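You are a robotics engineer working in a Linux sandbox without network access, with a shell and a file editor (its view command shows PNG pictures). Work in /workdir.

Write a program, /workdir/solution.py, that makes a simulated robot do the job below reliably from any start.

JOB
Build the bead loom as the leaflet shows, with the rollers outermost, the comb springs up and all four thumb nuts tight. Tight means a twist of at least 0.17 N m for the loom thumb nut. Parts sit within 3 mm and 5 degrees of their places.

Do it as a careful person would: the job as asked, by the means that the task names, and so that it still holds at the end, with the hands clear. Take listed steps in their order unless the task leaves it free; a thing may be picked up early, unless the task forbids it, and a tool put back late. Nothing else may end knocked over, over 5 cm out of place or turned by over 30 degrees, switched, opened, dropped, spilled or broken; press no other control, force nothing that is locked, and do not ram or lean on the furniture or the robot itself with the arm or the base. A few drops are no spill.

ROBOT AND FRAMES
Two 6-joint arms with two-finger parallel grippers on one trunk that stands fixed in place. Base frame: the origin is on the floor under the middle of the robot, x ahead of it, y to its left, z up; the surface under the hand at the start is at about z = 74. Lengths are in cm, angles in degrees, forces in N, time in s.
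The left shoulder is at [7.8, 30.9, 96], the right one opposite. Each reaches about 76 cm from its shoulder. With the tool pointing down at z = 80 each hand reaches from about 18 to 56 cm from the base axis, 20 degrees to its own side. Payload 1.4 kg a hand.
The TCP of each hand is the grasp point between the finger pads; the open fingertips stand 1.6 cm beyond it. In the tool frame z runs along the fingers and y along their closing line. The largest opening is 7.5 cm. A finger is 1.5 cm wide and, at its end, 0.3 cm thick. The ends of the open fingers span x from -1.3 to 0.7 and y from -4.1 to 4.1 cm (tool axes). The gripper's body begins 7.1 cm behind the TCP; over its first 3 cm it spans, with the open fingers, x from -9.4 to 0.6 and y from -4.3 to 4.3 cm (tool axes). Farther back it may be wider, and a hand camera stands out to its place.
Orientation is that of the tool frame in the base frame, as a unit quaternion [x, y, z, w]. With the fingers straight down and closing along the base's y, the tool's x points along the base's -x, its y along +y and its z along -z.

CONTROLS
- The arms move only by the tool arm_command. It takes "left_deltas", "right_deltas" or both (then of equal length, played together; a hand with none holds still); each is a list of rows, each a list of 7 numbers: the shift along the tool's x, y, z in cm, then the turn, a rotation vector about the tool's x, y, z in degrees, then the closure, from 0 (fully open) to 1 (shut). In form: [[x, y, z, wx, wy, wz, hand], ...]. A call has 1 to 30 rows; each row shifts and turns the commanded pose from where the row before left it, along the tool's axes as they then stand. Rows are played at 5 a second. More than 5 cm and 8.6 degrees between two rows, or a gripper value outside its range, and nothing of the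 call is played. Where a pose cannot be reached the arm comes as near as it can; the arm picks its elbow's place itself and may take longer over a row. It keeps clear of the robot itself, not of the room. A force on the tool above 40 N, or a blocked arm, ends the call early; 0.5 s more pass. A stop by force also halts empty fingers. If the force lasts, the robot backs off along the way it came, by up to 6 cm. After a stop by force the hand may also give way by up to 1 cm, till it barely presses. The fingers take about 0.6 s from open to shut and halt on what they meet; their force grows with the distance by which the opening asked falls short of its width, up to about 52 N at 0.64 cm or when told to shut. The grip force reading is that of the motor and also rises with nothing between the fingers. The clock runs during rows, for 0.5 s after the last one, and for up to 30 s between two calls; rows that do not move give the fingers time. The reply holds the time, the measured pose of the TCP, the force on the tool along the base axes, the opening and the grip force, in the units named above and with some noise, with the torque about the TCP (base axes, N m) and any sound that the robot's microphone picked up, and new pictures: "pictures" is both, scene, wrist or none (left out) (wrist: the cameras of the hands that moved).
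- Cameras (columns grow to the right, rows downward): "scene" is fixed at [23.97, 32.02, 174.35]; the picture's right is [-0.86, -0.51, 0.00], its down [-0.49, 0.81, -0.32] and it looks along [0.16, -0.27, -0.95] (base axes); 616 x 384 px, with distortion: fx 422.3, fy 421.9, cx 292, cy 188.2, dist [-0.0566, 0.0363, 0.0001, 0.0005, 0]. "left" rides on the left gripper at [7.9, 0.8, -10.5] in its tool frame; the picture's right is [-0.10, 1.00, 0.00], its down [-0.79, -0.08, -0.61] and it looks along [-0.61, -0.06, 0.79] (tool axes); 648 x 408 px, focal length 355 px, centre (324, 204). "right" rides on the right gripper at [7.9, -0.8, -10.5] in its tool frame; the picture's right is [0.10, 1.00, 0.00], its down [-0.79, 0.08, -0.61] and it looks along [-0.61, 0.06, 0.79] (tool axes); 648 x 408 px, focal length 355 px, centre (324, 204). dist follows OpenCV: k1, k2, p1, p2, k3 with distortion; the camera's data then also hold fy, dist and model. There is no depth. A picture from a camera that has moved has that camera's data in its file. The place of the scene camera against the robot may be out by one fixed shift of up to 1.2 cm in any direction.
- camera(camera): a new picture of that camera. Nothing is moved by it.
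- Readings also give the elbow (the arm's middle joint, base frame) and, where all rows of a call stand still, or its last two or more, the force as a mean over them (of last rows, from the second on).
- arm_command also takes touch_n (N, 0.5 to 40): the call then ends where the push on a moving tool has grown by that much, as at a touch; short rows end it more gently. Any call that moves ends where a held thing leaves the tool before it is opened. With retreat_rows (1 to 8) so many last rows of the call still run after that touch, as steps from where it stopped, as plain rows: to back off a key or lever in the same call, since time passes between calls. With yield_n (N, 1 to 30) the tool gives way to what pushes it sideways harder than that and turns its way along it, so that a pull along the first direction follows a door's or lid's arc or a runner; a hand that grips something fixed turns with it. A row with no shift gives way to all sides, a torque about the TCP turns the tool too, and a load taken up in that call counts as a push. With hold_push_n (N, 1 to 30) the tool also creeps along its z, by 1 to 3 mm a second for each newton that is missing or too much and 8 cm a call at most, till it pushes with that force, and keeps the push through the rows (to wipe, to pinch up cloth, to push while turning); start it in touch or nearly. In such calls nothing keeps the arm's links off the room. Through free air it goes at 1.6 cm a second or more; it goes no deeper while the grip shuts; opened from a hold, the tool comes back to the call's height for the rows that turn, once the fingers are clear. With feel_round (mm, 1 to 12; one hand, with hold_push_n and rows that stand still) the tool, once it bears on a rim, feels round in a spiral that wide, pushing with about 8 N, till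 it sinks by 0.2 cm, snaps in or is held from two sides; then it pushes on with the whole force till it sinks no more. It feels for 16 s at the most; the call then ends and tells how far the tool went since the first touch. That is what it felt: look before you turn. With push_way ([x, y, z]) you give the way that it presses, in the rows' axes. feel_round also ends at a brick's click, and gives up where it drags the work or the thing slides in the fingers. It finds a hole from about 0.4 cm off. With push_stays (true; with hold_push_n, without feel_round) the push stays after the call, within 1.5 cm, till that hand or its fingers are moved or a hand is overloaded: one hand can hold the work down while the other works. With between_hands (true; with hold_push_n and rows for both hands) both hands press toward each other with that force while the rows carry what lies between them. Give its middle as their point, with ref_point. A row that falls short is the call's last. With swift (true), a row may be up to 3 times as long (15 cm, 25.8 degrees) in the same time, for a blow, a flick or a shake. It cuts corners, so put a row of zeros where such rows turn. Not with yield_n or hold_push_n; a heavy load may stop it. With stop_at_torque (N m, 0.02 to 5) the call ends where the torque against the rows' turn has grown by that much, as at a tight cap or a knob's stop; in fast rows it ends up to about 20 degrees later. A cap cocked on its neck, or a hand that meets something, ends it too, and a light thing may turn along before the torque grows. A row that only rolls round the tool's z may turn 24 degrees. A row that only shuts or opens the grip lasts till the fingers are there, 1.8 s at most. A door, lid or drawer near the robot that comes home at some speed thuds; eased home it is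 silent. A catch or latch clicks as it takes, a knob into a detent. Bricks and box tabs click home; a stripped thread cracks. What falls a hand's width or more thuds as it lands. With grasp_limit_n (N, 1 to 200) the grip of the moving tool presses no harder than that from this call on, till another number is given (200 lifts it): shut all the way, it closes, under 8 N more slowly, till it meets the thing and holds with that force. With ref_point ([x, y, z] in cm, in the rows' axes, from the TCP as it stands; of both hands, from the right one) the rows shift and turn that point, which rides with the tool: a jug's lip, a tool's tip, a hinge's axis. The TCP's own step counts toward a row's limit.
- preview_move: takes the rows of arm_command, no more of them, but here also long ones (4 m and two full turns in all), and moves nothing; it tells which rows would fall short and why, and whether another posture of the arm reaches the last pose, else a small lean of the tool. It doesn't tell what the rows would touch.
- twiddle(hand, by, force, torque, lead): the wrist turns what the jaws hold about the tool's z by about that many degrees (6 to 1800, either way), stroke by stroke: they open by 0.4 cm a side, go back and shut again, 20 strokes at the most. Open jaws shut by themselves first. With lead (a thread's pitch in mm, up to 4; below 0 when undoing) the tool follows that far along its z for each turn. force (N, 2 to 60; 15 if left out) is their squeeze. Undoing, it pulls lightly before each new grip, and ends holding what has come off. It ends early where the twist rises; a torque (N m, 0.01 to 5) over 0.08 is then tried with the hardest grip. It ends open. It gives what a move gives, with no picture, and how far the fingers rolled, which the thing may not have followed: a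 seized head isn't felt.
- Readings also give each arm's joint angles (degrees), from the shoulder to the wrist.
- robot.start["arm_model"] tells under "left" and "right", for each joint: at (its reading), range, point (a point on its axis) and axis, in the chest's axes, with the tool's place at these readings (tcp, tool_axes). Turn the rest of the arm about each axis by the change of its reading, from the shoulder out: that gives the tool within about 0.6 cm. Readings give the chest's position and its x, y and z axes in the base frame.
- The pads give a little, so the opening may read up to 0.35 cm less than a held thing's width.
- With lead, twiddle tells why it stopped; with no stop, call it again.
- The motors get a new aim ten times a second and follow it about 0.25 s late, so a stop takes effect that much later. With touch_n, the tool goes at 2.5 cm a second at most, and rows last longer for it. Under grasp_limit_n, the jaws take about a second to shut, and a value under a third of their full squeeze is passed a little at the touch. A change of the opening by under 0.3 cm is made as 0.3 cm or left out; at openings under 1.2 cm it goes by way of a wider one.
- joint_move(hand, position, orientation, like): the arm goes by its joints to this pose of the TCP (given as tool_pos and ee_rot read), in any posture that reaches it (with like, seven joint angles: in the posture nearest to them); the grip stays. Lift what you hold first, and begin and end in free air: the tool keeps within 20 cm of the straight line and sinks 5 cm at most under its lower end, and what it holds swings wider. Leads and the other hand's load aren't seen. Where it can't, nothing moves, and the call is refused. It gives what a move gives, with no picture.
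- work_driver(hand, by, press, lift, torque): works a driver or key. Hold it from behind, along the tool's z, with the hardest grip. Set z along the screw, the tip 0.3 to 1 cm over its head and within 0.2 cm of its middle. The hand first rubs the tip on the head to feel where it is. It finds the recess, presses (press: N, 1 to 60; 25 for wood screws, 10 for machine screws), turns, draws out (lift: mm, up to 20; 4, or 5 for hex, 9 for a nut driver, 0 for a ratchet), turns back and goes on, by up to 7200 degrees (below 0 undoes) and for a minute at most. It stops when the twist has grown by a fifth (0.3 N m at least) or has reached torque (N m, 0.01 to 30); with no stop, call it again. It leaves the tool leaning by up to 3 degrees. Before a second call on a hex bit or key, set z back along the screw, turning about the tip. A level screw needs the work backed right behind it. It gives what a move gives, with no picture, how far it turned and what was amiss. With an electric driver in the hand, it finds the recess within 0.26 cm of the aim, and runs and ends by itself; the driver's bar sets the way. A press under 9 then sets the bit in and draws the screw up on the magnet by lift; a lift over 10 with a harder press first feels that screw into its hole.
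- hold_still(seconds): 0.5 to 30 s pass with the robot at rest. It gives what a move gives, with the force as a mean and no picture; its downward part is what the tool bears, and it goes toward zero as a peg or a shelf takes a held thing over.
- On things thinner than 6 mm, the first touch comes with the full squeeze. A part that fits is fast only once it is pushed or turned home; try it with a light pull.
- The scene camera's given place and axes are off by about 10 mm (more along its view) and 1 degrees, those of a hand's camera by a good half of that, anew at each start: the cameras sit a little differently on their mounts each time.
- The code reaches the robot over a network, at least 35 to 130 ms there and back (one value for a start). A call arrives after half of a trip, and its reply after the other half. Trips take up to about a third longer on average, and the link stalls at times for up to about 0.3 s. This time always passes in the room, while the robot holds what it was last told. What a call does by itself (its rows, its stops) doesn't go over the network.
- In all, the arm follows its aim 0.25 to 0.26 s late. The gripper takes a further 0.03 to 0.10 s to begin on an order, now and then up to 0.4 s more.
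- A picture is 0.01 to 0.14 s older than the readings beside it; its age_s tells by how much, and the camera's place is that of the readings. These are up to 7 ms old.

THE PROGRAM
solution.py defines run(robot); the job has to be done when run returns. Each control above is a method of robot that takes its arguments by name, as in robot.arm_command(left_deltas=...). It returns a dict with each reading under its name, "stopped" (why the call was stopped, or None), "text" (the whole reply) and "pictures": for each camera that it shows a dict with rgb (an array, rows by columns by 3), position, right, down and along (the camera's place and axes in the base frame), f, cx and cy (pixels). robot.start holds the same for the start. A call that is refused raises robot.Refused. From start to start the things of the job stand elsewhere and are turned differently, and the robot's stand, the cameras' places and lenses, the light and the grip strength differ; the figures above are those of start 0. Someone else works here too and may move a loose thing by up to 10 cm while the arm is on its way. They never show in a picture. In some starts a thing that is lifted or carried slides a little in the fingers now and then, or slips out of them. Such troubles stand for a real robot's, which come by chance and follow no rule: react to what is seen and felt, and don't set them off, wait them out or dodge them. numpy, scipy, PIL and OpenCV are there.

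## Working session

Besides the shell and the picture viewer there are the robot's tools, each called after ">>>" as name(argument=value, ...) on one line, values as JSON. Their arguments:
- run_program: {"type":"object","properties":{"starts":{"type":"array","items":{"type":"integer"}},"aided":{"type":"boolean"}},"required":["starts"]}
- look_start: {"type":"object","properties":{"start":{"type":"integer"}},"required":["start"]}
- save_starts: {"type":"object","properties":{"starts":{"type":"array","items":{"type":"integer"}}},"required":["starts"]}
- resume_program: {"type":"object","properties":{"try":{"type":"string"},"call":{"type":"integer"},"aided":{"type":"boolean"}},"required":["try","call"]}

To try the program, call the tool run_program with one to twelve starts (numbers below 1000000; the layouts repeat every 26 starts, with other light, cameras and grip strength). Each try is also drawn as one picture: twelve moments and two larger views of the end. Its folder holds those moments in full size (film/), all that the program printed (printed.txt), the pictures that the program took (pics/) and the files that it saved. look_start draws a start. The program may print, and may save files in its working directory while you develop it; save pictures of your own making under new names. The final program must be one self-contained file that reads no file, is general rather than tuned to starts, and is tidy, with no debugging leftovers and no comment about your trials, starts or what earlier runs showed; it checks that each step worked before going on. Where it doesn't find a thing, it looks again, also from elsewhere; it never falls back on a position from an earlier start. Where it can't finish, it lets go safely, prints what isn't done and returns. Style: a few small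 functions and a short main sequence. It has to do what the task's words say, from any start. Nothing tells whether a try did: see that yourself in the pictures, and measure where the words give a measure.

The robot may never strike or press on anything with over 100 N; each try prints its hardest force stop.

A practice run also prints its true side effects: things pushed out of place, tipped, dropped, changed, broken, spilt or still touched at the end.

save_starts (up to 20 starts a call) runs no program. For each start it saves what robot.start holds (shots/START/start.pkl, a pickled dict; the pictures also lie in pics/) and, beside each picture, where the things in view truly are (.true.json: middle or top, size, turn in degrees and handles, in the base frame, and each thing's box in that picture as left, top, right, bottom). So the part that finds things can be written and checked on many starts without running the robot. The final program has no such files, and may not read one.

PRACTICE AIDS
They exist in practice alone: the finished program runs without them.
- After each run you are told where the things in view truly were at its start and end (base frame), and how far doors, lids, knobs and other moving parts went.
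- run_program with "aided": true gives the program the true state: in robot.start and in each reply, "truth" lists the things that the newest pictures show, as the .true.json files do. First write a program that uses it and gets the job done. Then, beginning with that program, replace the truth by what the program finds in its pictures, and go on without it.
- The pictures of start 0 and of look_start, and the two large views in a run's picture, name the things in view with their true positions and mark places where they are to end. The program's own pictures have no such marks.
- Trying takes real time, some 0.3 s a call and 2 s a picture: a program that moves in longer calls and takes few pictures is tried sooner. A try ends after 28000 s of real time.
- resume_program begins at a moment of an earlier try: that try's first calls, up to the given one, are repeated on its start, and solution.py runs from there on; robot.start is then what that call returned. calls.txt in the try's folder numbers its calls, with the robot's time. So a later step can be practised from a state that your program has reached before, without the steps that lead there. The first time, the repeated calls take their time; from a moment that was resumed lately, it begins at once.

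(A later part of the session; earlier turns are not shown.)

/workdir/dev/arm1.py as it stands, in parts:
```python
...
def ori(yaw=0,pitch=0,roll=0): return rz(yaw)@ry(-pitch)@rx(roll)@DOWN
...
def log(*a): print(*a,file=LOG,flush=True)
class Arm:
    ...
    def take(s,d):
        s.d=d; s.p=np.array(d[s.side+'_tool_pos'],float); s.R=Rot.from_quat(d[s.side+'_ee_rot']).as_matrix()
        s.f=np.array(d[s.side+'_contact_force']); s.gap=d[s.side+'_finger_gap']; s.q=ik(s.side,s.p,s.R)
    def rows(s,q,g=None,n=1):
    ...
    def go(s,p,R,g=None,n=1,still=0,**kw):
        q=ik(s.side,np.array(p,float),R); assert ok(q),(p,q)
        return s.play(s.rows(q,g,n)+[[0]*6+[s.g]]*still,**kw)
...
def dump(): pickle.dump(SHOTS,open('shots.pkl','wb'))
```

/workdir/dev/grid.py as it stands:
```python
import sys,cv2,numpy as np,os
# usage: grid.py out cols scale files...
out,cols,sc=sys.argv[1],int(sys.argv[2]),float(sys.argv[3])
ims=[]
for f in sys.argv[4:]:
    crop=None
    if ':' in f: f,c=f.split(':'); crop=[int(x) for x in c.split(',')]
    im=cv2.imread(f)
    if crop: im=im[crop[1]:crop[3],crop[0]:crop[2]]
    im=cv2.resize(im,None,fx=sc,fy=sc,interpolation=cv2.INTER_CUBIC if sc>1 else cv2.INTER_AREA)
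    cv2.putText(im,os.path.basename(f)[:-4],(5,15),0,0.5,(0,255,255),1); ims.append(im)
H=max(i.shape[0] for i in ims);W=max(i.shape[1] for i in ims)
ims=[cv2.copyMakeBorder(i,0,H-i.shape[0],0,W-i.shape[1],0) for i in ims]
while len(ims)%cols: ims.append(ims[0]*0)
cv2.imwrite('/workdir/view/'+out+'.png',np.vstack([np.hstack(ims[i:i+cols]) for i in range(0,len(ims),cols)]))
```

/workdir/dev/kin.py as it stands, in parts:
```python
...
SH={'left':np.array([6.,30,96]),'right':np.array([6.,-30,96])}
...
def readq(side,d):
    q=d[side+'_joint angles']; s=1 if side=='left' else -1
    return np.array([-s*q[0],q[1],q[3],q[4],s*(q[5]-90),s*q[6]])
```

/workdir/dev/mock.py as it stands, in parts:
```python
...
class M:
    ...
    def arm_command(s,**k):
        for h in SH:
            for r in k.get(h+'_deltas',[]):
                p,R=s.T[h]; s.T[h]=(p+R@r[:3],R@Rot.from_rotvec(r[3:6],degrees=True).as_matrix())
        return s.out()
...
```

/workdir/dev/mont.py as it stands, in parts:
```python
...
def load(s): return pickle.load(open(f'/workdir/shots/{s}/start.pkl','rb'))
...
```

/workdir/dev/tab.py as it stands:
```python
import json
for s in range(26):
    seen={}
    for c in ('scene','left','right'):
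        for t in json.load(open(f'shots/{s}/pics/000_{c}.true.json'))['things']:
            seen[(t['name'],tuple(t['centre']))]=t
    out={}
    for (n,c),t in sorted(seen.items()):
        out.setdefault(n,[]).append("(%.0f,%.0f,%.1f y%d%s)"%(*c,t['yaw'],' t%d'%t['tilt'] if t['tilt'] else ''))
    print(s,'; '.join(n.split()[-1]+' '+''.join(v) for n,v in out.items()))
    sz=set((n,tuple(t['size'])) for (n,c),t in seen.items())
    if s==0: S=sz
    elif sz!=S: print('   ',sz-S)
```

View /workdir/start0/pics/000_scene.png

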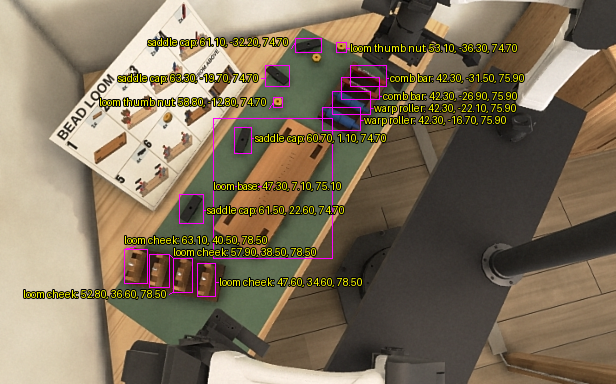

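```bash
cd /workdir; python3 dev/tab.py | sed 's/,74.7//g; s/,78.5//g; s/,75.9/ T/g; s/,75.2//g; s/,75.1//g'
```

```text
0 bar (42,-32 T y-90)(42,-27 T y-90); base (47,7 y-90); cheek (48,35 y-69)(53,37 y111)(58,38 y-69)(63,40 y-69); nut (34,-38 y-52)(53,-36 y-46)(59,-13 y-26); cap (61,1 y-74)(61,-32 y48)(62,23 y-87)(63,-20 y169); roller (42,-22 T y-90)(42,-17 T y-90)
1 bar (38,-31 T y-96)(44,-39 y128); base (44,4 y-90); cheek (37,37 y-111)(42,35 y69)(48,33 y-111)(53,31 y-111); nut (53,-38 y-127)(58,-22 y-163)(60,-35 y-106); cap (57,-1 y-63)(58,24 y-112)(58,-13 y-83)(58,13 y-81); roller (39,-26 T y-96)(50,-20 y-27)
2 bar (30,-44 y-67)(43,-43 y-44); base (40,0 y-90); cheek (36,33 y-112)(41,31 y68)(46,29 y-112)(51,27 y-112); nut (26,-16 y-149)(48,-24 y96)(56,-30 y-120); cap (54,17 y37)(54,5 y-92)(55,-6 y-88)(55,-20 y-76); roller (35,-24 T y-90)(54,-40 y148)
3 bar (26,-34 y42)(45,-26 y-37); base (37,11 y-90); cheek (29,40 y-84)(34,40 y96)(40,41 y-84)(45,41 y-84); nut (49,-34 y55)(50,-16 y-131)(55,-18 y-113); cap (48,33 y48)(51,15 y-91)(52,4 y-97)(52,-27 y89); roller (32,-19 T y-90)(47,-9 y-45)
4 bar (41,-41 y55)(46,-30 T y-90); base (51,4 y-90); cheek (42,34 y-93)(47,34 y87)(53,34 y-93)(58,33 y-93); nut (58,-35 y-59)(63,-20 y156)(66,-31 y12); cap (61,25 y56)(63,-39 y60)(64,17 y-69)(69,-19 y-43); roller (46,-26 T y-90)(46,-20 T y-90)
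5 bar (31,-28 T y-90)(31,-23 T y-90); base (37,11 y-90); cheek (31,43 y-104)(36,42 y76)(42,41 y-104)(47,39 y-104); nut (48,-15 y-36)(56,-15 y62)(56,-23 y49); cap (50,17 y-73)(51,29 y-71)(52,8 y-117)(53,-29 y164); roller (31,-13 T y-90)(44,-33 y153)
6 bar (31,-29 y170)(39,-35 T y-90); base (44,4 y-90); cheek (35,36 y-99)(40,36 y81)(46,35 y-99)(51,34 y-99); nut (31,-12 y-33)(52,-19 y166)(59,-18 y-158); cap (57,-31 y-4)(58,-7 y-67)(59,12 y-77)(60,29 y73); roller (39,-20 T y-90)(50,-41 y38)
7 bar (32,-37 y1)(49,-41 y-32); base (44,4 y-90); cheek (39,35 y-88)(44,35 y92)(50,35 y-88)(55,35 y-88); nut (52,-23 y-158)(55,-16 y22)(60,-20 y43); cap (57,18 y-90)(59,1 y-75)(60,-25 y-41)(61,29 y33); roller (38,-22 T y-89)(48,-32 y-32)
8 bar (32,-30 T y-90)(50,-36 y-128); base (37,4 y-90); cheek (35,31 y-67)(40,33 y113)(46,35 y-67)(51,38 y-67); nut (43,-27 y-164)(50,-25 y-15)(55,-27 y96); cap (44,-18 y-120)(50,22 y-64)(51,-11 y-85)(51,10 y-94); roller (26,-41 y8)(32,-20 T y-90)
9 bar (42,-27 T y-90)(56,-31 y-45); base (47,7 y-90); cheek (38,35 y-94)(44,35 y86)(49,34 y-94)(55,34 y-94); nut (60,-21 y144)(63,-34 y29)(66,-24 y92); cap (60,27 y41)(61,13 y-96)(62,-14 y97)(62,1 y-85); roller (36,-38 y78)(42,-17 T y-90)
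10 bar (42,-20 T y-87)(48,-29 y128); base (47,14 y-90); cheek (37,45 y-91)(43,45 y89)(48,45 y-91)(54,45 y-91); nut (54,-29 y-41)(55,-8 y21)(65,-27 y159); cap (60,32 y-97)(61,9 y-90)(62,-1 y-92)(62,18 y-81); roller (42,-10 T y-87)(42,-15 T y-87)
11 bar (50,-37 y129)(60,-26 y-48); base (47,7 y-90); cheek (38,35 y-86)(44,35 y94)(49,36 y-86)(54,36 y-86); nut (32,-9 y-86)(58,-19 y-157)(62,-16 y-70); cap (60,27 y173)(60,12 y-68)(62,-6 y-122)(62,3 y-129); roller (42,-22 T y-90)(42,-17 T y-90)
12 bar (29,-32 y2)(39,-35 T y-90); base (44,4 y-90); cheek (37,36 y-106)(42,34 y74)(47,33 y-106)(53,31 y-106); nut (49,-40 y-37)(54,-22 y-13)(61,-18 y36); cap (57,11 y-71)(57,23 y-119)(58,-11 y-100)(62,-23 y58); roller (30,-17 y173)(55,-36 y-145)
13 bar (36,-34 y165)(46,-34 y52); base (44,11 y-90); cheek (39,44 y-124)(44,41 y56)(48,38 y-124)(53,35 y-124); nut (49,-22 y-140)(54,-12 y-102)(63,-16 y-138); cap (57,16 y-92)(57,6 y-90)(58,-5 y-84)(58,25 y-88); roller (31,-12 y179)(60,-26 y-82)
14 bar (42,-32 T y-90)(42,-27 T y-90); base (47,7 y-90); cheek (38,36 y-89)(44,37 y91)(49,37 y-89)(55,37 y-89); nut (32,-8 y-135)(61,-22 y-125)(65,-27 y-45); cap (61,-9 y-89)(61,22 y-101)(62,12 y-122)(62,3 y-83); roller (40,-14,75.5 y43 t7)(55,-36 y-96)
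15 bar (38,-32,75.4 y172 t4)(52,-33 y-140); base (44,11 y-90); cheek (36,40 y-101)(42,39 y79)(47,38 y-101)(52,37 y-101); nut (54,-13 y-41)(56,-23 y13)(58,-17 y-107); cap (57,27 y-98)(59,-4 y-79)(59,16 y-89)(60,5 y-62); roller (31,-26 y-15)(39,-13 T y-90)
16 bar (30,-30 y67)(48,-26 y28); base (40,14 y-90); cheek (31,41 y-90)(36,41 y90)(42,41 y-90)(48,41 y-90); nut (48,-7 y-61)(53,-19 y-151)(59,-15 y157); cap (53,51 y109)(54,24 y-54)(55,-1 y-101)(56,-10 y-139); roller (35,-15 T y-90)(35,-10 T y-90)
17 bar (39,-16 T y-90)(55,-20 y-11); base (44,18 y-90); cheek (34,48 y-95)(40,47 y85)(45,47 y-95)(51,46 y-95); nut (50,-4 y-62)(56,-10 y131)(62,-12 y-110); cap (57,12 y-114)(59,27 y-89)(60,-4 y-59)(62,42 y74); roller (31,-25 y24)(39,-6 T y-90)
18 bar (36,-35 y-169)(54,-36 y-102); base (47,7 y-90); cheek (38,36 y-94)(44,35 y86)(49,35 y-94)(55,34 y-94); nut (56,-14 y-70)(65,-15 y-137)(67,-28 y-168); cap (61,12 y-94)(62,-8 y-77)(62,1 y-86)(62,24 y-81); roller (42,-17 T y-90)(55,-23 y-127)
19 bar (35,-29 y179)(66,-20 y162); base (47,14 y-90); cheek (41,44 y-86)(46,44 y94)(52,45 y-86)(57,45 y-86); nut (51,-30 y-80)(54,-8 y-173)(65,-8 y-124); cap (34,-0 y129)(62,-0 y-104)(62,14 y-81)(62,30 y-105); roller (34,-12 y150)(42,-15 T y-90)
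20 bar (27,-37 y-151)(48,-37 y-101); base (40,7 y-90); cheek (37,36 y-79)(42,38 y101)(47,39 y-79)(53,40 y-79); nut (47,-16 y163)(54,-11 y-81)(56,-20 y-66); cap (52,25 y-100)(55,-1 y-84)(56,12 y-98)(56,-32 y-133); roller (35,-32,75.6 y-146)(35,-17 T y-90)
21 bar (35,-27 T y-90)(50,-36 y56); base (40,7 y-90); cheek (39,33 y-62)(44,36 y118)(49,38 y-62)(54,41 y-62); nut (25,-12 y-154)(52,-27 y66)(55,-16 y-144); cap (54,-8 y-90)(55,23 y-88)(57,16 y-126)(59,-23 y-76); roller (27,-36 y17)(35,-22 T y-90)
22 bar (42,-28 T y-88)(42,-32 T y-88); base (47,7 y-90); cheek (43,34 y-73)(48,36 y107)(53,37 y-73)(59,39 y-73); nut (53,-16 y86)(60,-19 y44)(66,-18 y-86); cap (59,-29 y-103)(62,0 y-85)(63,14 y-54)(64,31 y15); roller (42,-23 T y-88)(53,-38 y-78)
23 bar (34,-24 y179)(39,-34,75.5 y-178 t5); base (47,7 y-90); cheek (37,34 y-91)(43,34 y89)(48,34 y-91)(54,34 y-91); nut (61,-34 y164)(63,-16 y18)(64,-26 y67); cap (60,29 y37)(60,13 y-113)(62,3 y-107)(63,-7 y-116); roller (42,-17 T y-94)(52,-36 y-32)
24 bar (36,-38 y177)(61,-38 y58); base (47,0 y-90); cheek (37,30 y-88)(43,30 y92)(48,31 y-88)(54,31 y-88); nut (56,-23 y-10)(60,-44 y44)(62,-27 y-179); cap (34,-16 y89)(61,15 y-90)(62,2 y-94)(64,24 y-82); roller (42,-29 T y-90)(51,-44 y-55)
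25 bar (38,-30 y-94)(57,-26 y-153); base (47,14 y-90); cheek (39,47 y-103)(44,46 y77)(49,44 y-103)(55,43 y-103); nut (36,-3 y124)(56,-11 y-125)(67,-23 y-77); cap (60,33 y-85)(61,9 y-75)(62,20 y-94)(64,-10 y-22); roller (42,-15 T y-90)(42,-10 T y-90)
```

```bash
cd /workdir; cat > /tmp/a.py <<'E'
import pickle,cv2,numpy as np
S=pickle.load(open('runs/008_start0/shots.pkl','rb'))
import os; os.makedirs('/tmp/s8',exist_ok=True)
for i,s in enumerate(S): cv2.imwrite(f'/tmp/s8/{i:02d}.png',s['pic']['rgb'][::-1,::-1,::-1]); print(i,s['tag'],end='; ')
E
python3 /tmp/a.py; python3 dev/grid.py a 3 1 /tmp/s8/{18,19,20,21,22,23}.png
```

```text
0 finger; 1 finger; 2 finger; 3 finger; 4 finger; 5 finger; 6 finger; 7 finger; 8 finger; 9 finger; 10 grip; 11 grip; 12 grip; 13 grip; 14 grip; 15 grip; 16 grip; 17 grip; 18 cheek; 19 cheek; 20 cheek; 21 cheek; 22 cap; 23 cap; 24 tray; 25 tray; 26 tray; 27 tray; 28 tray; 29 nut; 30 nut; 
```

View /workdir/view/a.png

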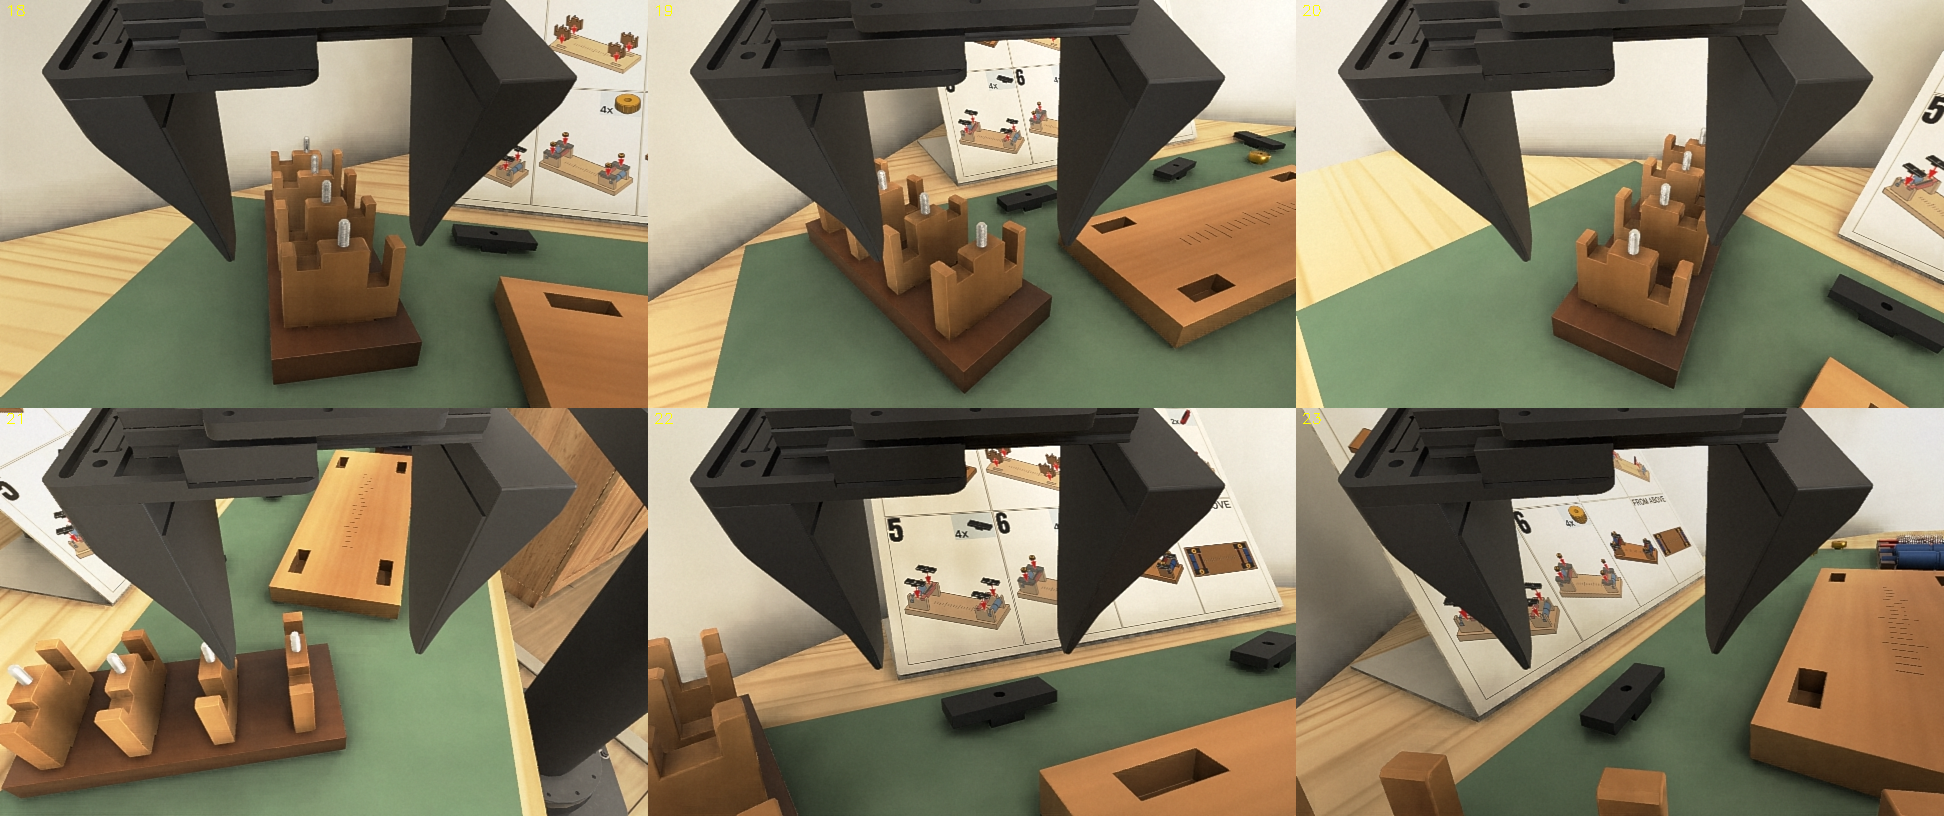

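```bash
cd /workdir; python3 dev/grid.py a 3 4 /tmp/s8/18.png:265,200,425,350 /tmp/s8/19.png:250,205,410,355 /tmp/s8/20.png:250,205,410,355 /tmp/s8/21.png:180,195,340,345 /tmp/s8/22.png:270,220,430,370 /tmp/s8/23.png:250,220,410,370; python3 dev/grid.py b 3 1 /tmp/s8/{24,25,26,27,28,29}.png
```

```text
(no output)
```

View /workdir/view/a.png

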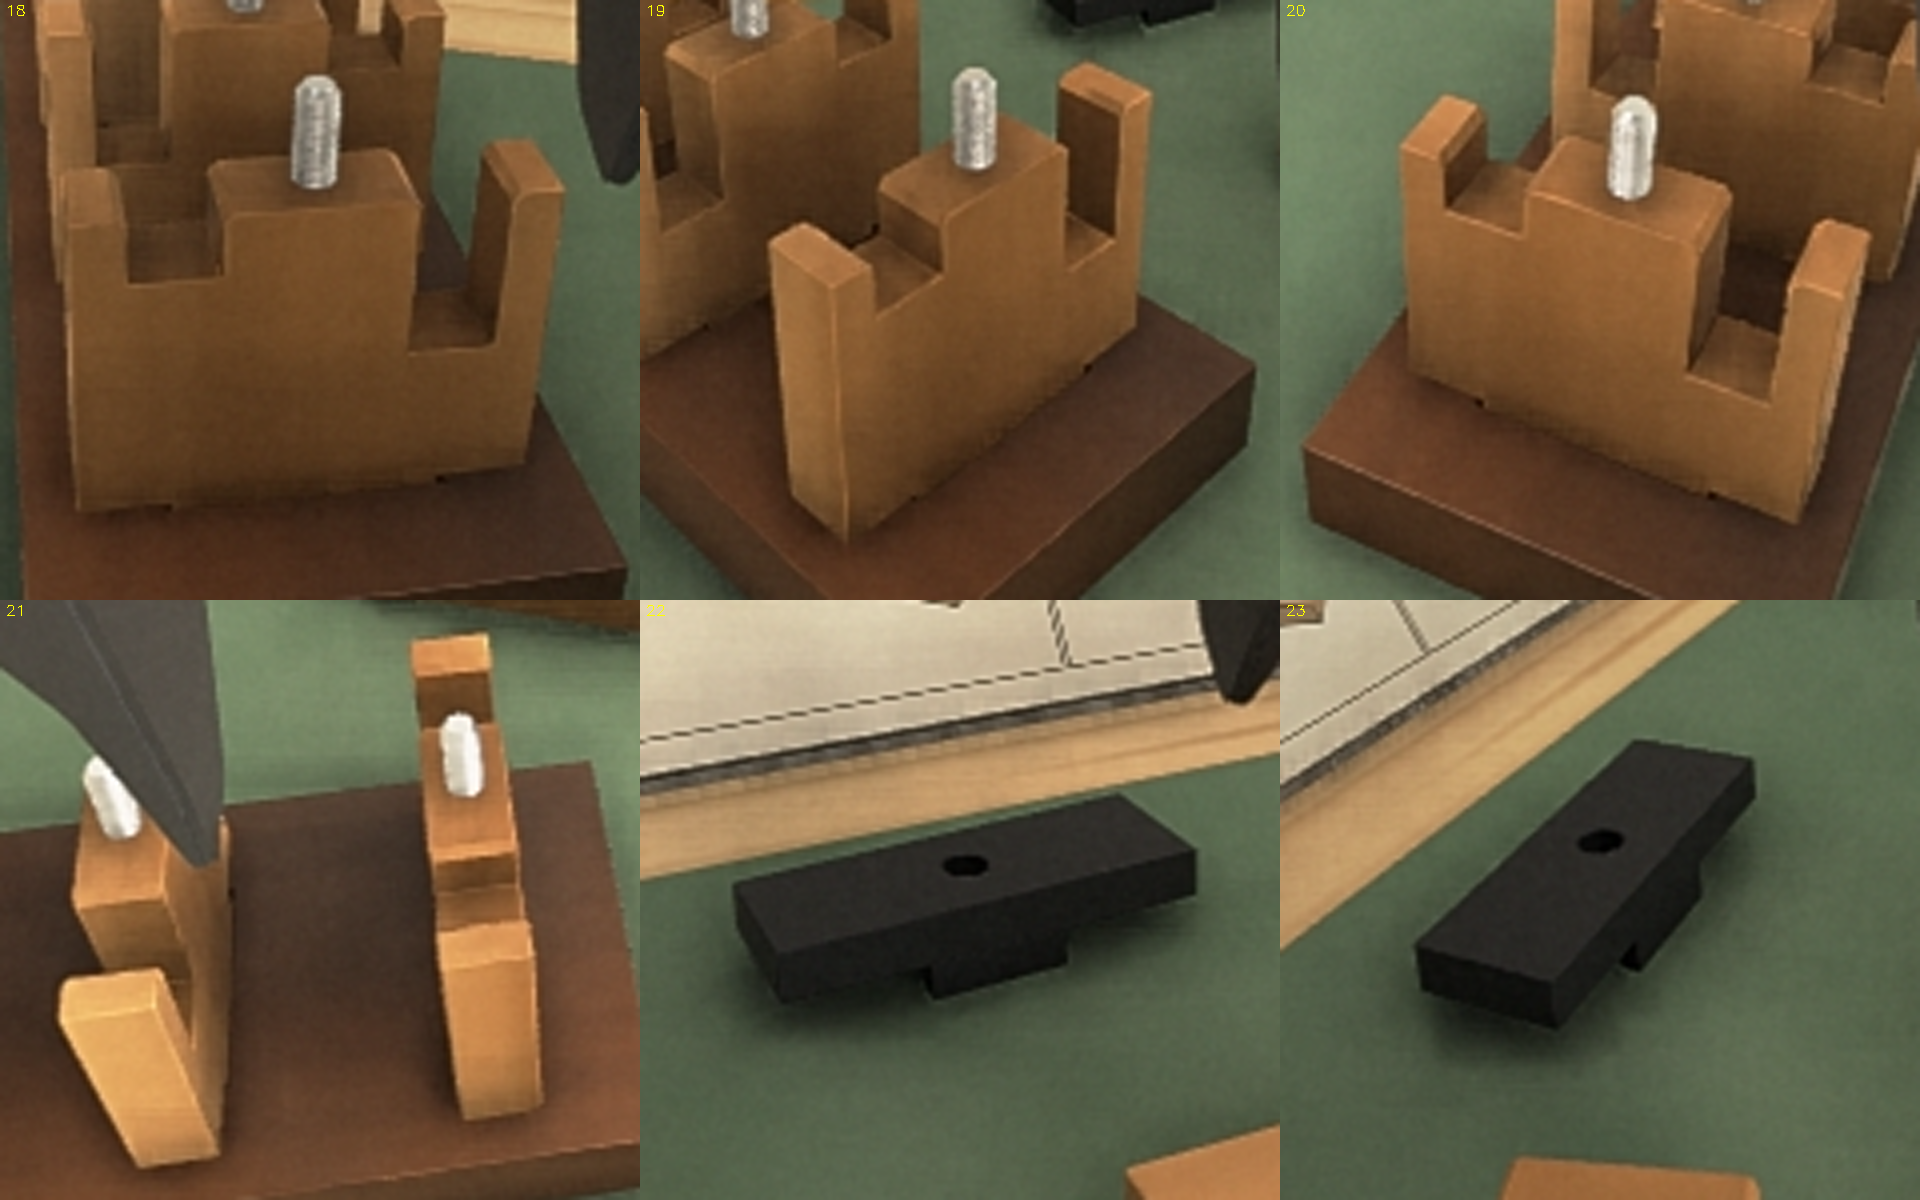

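View /workdir/view/b.png

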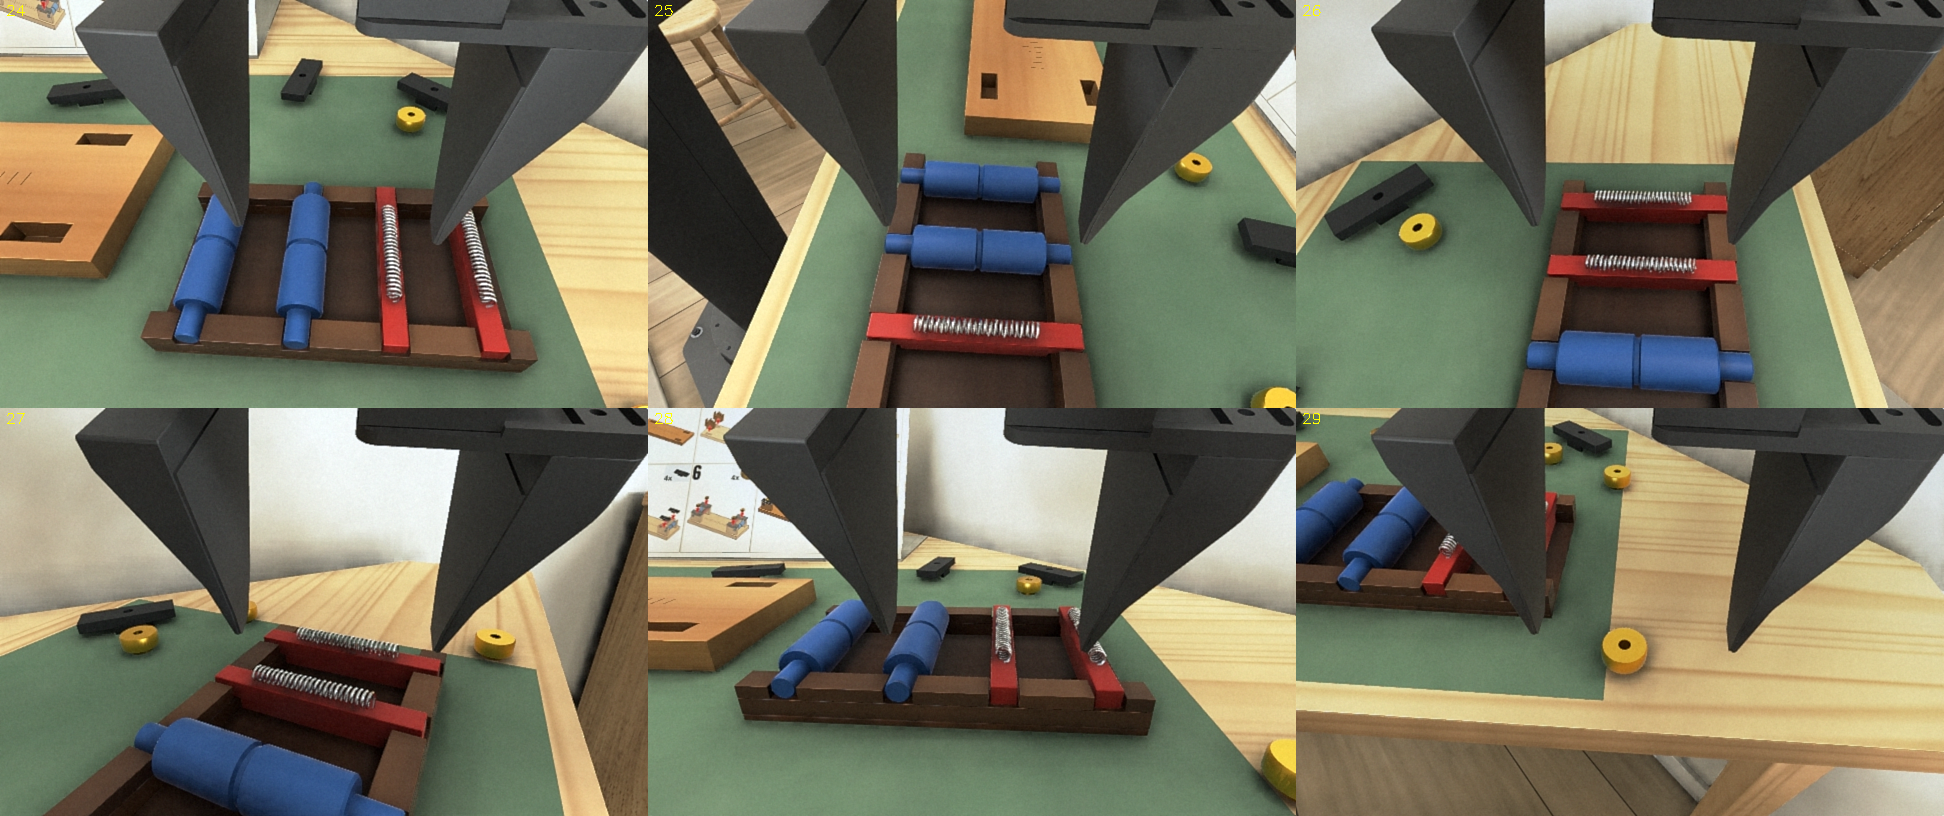

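```bash
cd /workdir; cat > /tmp/main.py <<'E'
def run(robot):
    arms={s:Arm(robot,s) for s in SH}; L=arms['left'];R=arms['right']
    L.go([46,28,90],ori(0,15),still=2); R.go([50,-20,84],ori(30,25),still=2)
    def both(ql,qr):
        rl=sum([L.rows(q) for q in ql],[]); rr=sum([R.rows(q) for q in qr],[])
        n=max(len(rl),len(rr)); rl+=[[0]*7]*(n-len(rl)); rr+=[[0]*7]*(n-len(rr))
        d=robot.arm_command(left_deltas=rl,right_deltas=rr); L.take(d);R.take(d)
        if d['stopped'] or 'short' in d['text']: log(d['text'])
        return [(A.c.copy(),A.q.copy(),readq(A.side,d),A.f,d['time']) for A in (L,R)]
    out={}; a,b=L.c.copy(),R.c.copy(); D=np.array([.5,1.4,1.0,1,1,1])
    s=np.r_[np.arange(0,2.4,.1),np.arange(2.4,-2.4,-.1),np.arange(-2.4,2.4,.1),np.arange(2.4,0,-.1)]
    out['stair']=[both([a+D*x],[b+D*x]) for x in s]
    rng=np.random.default_rng(0); o=[]
    for it in range(120):
        Q=[];amps=[]
        for A,q0 in ((L,a),(R,b)):
            qa=A.q.copy(); amp=D*rng.uniform(.7,2.6,6)*np.where(rng.normal(0,.7,6)+q0-qa>0,1,-1); Q.append([qa+amp,qa]); amps.append(amp)
        o.append((amps,both(*Q)))
    out['pulse']=o; o=[]
    for it in range(80):
        n=int(rng.choice([1,2,4,8])); Q=[]
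        for A,q0 in ((L,a),(R,b)):
            t=q0+D*rng.uniform(-2.5,2.5,6); Q.append([A.c+(t-A.c)*(i+1)/n for i in range(n)])
        r1=both(*Q); r2=both([L.c],[R.c]); o.append((n,r1,r2))
    out['moves']=o
    pickle.dump(out,open('fric.pkl','wb'))
E
cat dev/kin.py dev/arm1.py /tmp/main.py > solution.py; python3 dev/mock.py 0 | tail -3
```

```text
(no output)
```

>>> run_program(starts=[0,3,6])

```text
start 0: the program ran to its end; ended at 418 s after 428 calls; force stops 0; side effects: none; picture: runs/009_start0/film.png
truly, at the start (base frame, cm): loom base middle [47.3, 7.1, 75.1], turned -90.0 degrees; loom cheek middle [47.6, 34.6, 78.5], turned -69.0 degrees; saddle cap middle [61.5, 22.6, 74.7], turned -87.0 degrees; loom cheek middle [52.8, 36.6, 78.5], turned 111.0 degrees; saddle cap middle [60.7, 1.1, 74.7], turned -74.0 degrees; loom cheek middle [57.9, 38.5, 78.5], turned -69.0 degrees; saddle cap middle [63.3, -19.7, 74.7], turned 169.0 degrees; loom cheek middle [63.1, 40.5, 78.5], turned -69.0 degrees; saddle cap middle [61.1, -32.2, 74.7], turned 48.0 degrees; warp roller middle [42.3, -16.7, 75.9], turned -90.0 degrees; comb bar middle [42.3, -26.9, 75.9], turned -90.0 degrees; warp roller middle [42.3, -22.1, 75.9], turned -90.0 degrees; comb bar middle [42.3, -31.5, 75.9], turned -90.0 degrees; loom thumb nut middle [34.3, -37.8, 74.7], turned -52.0 degrees; loom thumb nut middle [58.8, -12.8, 74.7], turned -26.0 degrees; loom thumb nut middle [53.1, -36.3, 74.7], turned -46.0 degrees
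truly, at the end (base frame, cm): loom base middle [47.3, 7.1, 75.1], turned -90.0 degrees; loom cheek middle [47.6, 34.6, 78.5], turned -69.0 degrees; saddle cap middle [61.5, 22.6, 74.7], turned -87.0 degrees; loom cheek middle [52.8, 36.6, 78.5], turned 111.0 degrees; saddle cap middle [60.7, 1.1, 74.7], turned -74.0 degrees; loom cheek middle [57.9, 38.5, 78.5], turned -69.0 degrees; saddle cap middle [63.3, -19.7, 74.7], turned 169.0 degrees; loom cheek middle [63.1, 40.5, 78.5], turned -69.0 degrees; saddle cap middle [61.1, -32.2, 74.7], turned 48.0 degrees; warp roller middle [42.3, -16.7, 75.9], turned -90.0 degrees; comb bar middle [42.3, -26.9, 75.9], turned -90.0 degrees; warp roller middle [42.3, -22.1, 75.9], turned -90.0 degrees; comb bar middle [42.3, -31.5, 75.9], turned -90.0 degrees; loom thumb nut middle [34.3, -37.8, 74.7], turned -52.0 degrees; loom thumb nut middle [58.8, -12.8, 74.7], turned -26.0 degrees; loom thumb nut middle [57.0, -29.7, 74.7], turned -122.0 degrees

start 3: the program ran to its end; ended at 405 s after 428 calls; force stops 0; side effects: none; picture: runs/009_start3/film.png
truly, at the start (base frame, cm): loom base middle [36.7, 10.6, 75.1], turned -90.0 degrees; loom cheek middle [28.9, 39.5, 78.5], turned -84.0 degrees; saddle cap middle [48.1, 32.8, 74.7], turned 48.0 degrees; loom cheek middle [34.4, 40.1, 78.5], turned 96.0 degrees; saddle cap middle [51.4, 14.7, 74.7], turned -91.0 degrees; loom cheek middle [39.8, 40.7, 78.5], turned -84.0 degrees; saddle cap middle [51.7, 4.0, 74.7], turned -97.0 degrees; loom cheek middle [45.3, 41.3, 78.5], turned -84.0 degrees; saddle cap middle [52.2, -27.4, 74.7], turned 89.0 degrees; warp roller middle [46.8, -9.1, 75.2], turned -45.0 degrees; comb bar middle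 [45.1, -25.6, 75.2], turned -37.0 degrees; warp roller middle [31.7, -18.6, 75.9], turned -90.0 degrees; comb bar middle [25.6, -33.6, 75.2], turned 42.0 degrees; loom thumb nut middle [49.3, -33.7, 74.7], turned 55.0 degrees; loom thumb nut middle [55.0, -17.7, 74.7], turned -113.0 degrees; loom thumb nut middle [50.5, -15.6, 74.7], turned -131.0 degrees
truly, at the end (base frame, cm): loom base middle [36.7, 10.6, 75.1], turned -90.0 degrees; loom cheek middle [28.9, 39.5, 78.5], turned -84.0 degrees; saddle cap middle [48.1, 32.8, 74.7], turned 48.0 degrees; loom cheek middle [34.4, 40.1, 78.5], turned 96.0 degrees; saddle cap middle [51.4, 14.7, 74.7], turned -91.0 degrees; loom cheek middle [39.8, 40.7, 78.5], turned -84.0 degrees; saddle cap middle [51.7, 4.0, 74.7], turned -97.0 degrees; loom cheek middle [45.3, 41.3, 78.5], turned -84.0 degrees; saddle cap middle [52.2, -27.4, 74.7], turned 89.0 degrees; warp roller middle [46.8, -9.1, 75.2], turned -45.0 degrees; comb bar middle [45.1, -25.6, 75.2], turned -37.0 degrees; warp roller middle [31.7, -18.6, 75.9], turned -90.0 degrees; loom thumb nut middle [49.3, -33.7, 74.7], turned 55.0 degrees; loom thumb nut middle [55.0, -17.7, 74.7], turned -113.0 degrees; loom thumb nut middle [50.5, -15.6, 74.7], turned -131.0 degrees; loom thumb nut middle [24.8, -5.9, 74.7], turned -132.0 degrees

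start 6: the program ran to its end; ended at 421 s after 428 calls; force stops 0; side effects: none; picture: runs/009_start6/film.png
truly, at the start (base frame, cm): loom base middle [43.8, 3.5, 75.1], turned -90.0 degrees; loom cheek middle [35.0, 36.5, 78.5], turned -99.0 degrees; saddle cap middle [60.4, 29.4, 74.7], turned 73.0 degrees; loom cheek middle [40.4, 35.6, 78.5], turned 81.0 degrees; saddle cap middle [58.8, 11.8, 74.7], turned -77.0 degrees; loom cheek middle [45.8, 34.7, 78.5], turned -99.0 degrees; saddle cap middle [57.9, -6.6, 74.7], turned -67.0 degrees; loom cheek middle [51.2, 33.8, 78.5], turned -99.0 degrees; saddle cap middle [57.3, -31.3, 74.7], turned -4.0 degrees; warp roller middle [38.8, -20.3, 75.9], turned -90.0 degrees; comb bar middle [31.3, -29.3, 75.2], turned 170.0 degrees; warp roller middle [50.1, -41.0, 75.2], turned 38.0 degrees; comb bar middle [38.8, -35.1, 75.9], turned -90.0 degrees; loom thumb nut middle [31.4, -12.4, 74.7], turned -33.0 degrees; loom thumb nut middle [59.3, -18.0, 74.7], turned -158.0 degrees; loom thumb nut middle [52.2, -19.0, 74.7], turned 166.0 degrees
truly, at the end (base frame, cm): loom base middle [43.8, 3.5, 75.1], turned -90.0 degrees; loom cheek middle [35.0, 36.5, 78.5], turned -99.0 degrees; saddle cap middle [60.4, 29.4, 74.7], turned 73.0 degrees; loom cheek middle [40.4, 35.6, 78.5], turned 81.0 degrees; saddle cap middle [58.8, 11.8, 74.7], turned -77.0 degrees; loom cheek middle [45.8, 34.7, 78.5], turned -99.0 degrees; saddle cap middle [57.9, -6.6, 74.7], turned -67.0 degrees; loom cheek middle [51.2, 33.8, 78.5], turned -99.0 degrees; saddle cap middle [57.3, -31.3, 74.7], turned -4.0 degrees; warp roller middle [38.8, -20.3, 75.9], turned -90.0 degrees; comb bar middle [31.3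, -29.3, 75.2], turned 170.0 degrees; warp roller middle [50.1, -41.0, 75.2], turned 38.0 degrees; comb bar middle [38.8, -35.1, 75.9], turned -90.0 degrees; loom thumb nut middle [31.4, -12.4, 74.7], turned -33.0 degrees; loom thumb nut middle [59.3, -18.0, 74.7], turned -158.0 degrees; loom thumb nut middle [52.2, -19.0, 74.7], turned 166.0 degrees
```

```bash
cd /workdir; python3 -c "import matplotlib; print(matplotlib.__version__)"; cat > dev/plot.py <<'E'
import cv2,numpy as np
COL=[(200,60,0),(0,0,220),(0,150,0),(160,0,160),(0,150,200),(90,90,90),(200,160,0)]
def panel(series,title='',w=320,h=260,xl=None,yl=None,line=False):
    im=np.full((h,w,3),255,np.uint8); X=np.concatenate([s[0] for s in series]);Y=np.concatenate([s[1] for s in series])
    xl=xl or (X.min(),X.max()+1e-9); yl=yl or (Y.min(),Y.max()+1e-9)
    f=lambda x,y:(int(30+(x-xl[0])/(xl[1]-xl[0])*(w-40)),int(h-18-(y-yl[0])/(yl[1]-yl[0])*(h-36)))
    for ax,l in enumerate((xl,yl)):
        st=10**np.floor(np.log10((l[1]-l[0])/2.2)); st*=2 if (l[1]-l[0])/st>10 else 1
        for v in np.arange(np.ceil(l[0]/st)*st,l[1]+1e-9,st):
            a,b=(f(v,yl[0]),f(v,yl[1])) if ax==0 else (f(xl[0],v),f(xl[1],v)); cv2.line(im,a,b,(170,)*3 if abs(v)<1e-9 else (225,)*3)
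            cv2.putText(im,'%g'%round(v,4),(a[0]-8,h-4) if ax==0 else (0,a[1]+4),0,.33,(0,0,0))
    for i,(x,y) in enumerate(series):
        P=[f(a,b) for a,b in zip(x,y)]
        if line: cv2.polylines(im,[np.array(P)],False,COL[i%7],1,cv2.LINE_AA)
        else:
            for p in P: cv2.circle(im,p,1,COL[i%7],-1)
    cv2.putText(im,title,(35,12),0,.45,(0,0,0)); return im
def save(rows,name='a'): cv2.imwrite(f'/workdir/view/{name}.png',np.vstack([np.hstack(r) for r in rows]))
E
cat > /tmp/a.py <<'E'
import sys; sys.path.insert(0,'dev')
from plot import *; import pickle
F=[pickle.load(open(f'runs/009_start{s}/fric.pkl','rb')) for s in (0,3,6)]
rows=[]
r=[]
for j in range(6):
    S=[]
    for f in F:
        for a in (0,1):
            c=np.array([x[a][0][j] for x in f['stair']]); q=np.array([x[a][1][j] for x in f['stair']]); S.append((c-c[0],q-c[0]))
    r.append(panel(S,f'stair j{j+1}',line=True))
rows.append(r); r=[];r2=[];r3=[]
for j in range(6):
    S=[];S2=[];S3=[]
    for f in F:
        for a in (0,1):
            S.append((np.array([x[0][a][j] for x in f['pulse']]),np.array([x[1][a][1][j]-x[1][a][0][j] for x in f['pulse']])))
            m=f['moves']; dq=np.array([m[i][1][a][1][j]-m[i-1][2][a][1][j] for i in range(1,len(m))]); e=np.array([x[1][a][0][j]-x[1][a][1][j] for x in m[1:]])
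            S2.append((dq,e)); S3.append((e,np.array([x[2][a][1][j]-x[1][a][1][j] for x in m[1:]])))
    r.append(panel(S,f'pulse j{j+1}'));r2.append(panel(S2,'c-q vs moved'));r3.append(panel(S3,'creep vs c-q'))
save(rows+[r,r2,r3])
E
python3 /tmp/a.py
```

```text
Traceback (most recent call last):
  File "<string>", line 1, in <module>
    import matplotlib; print(matplotlib.__version__)
    ^^^^^^^^^^^^^^^^^
ModuleNotFoundError: No module named 'matplotlib'
```

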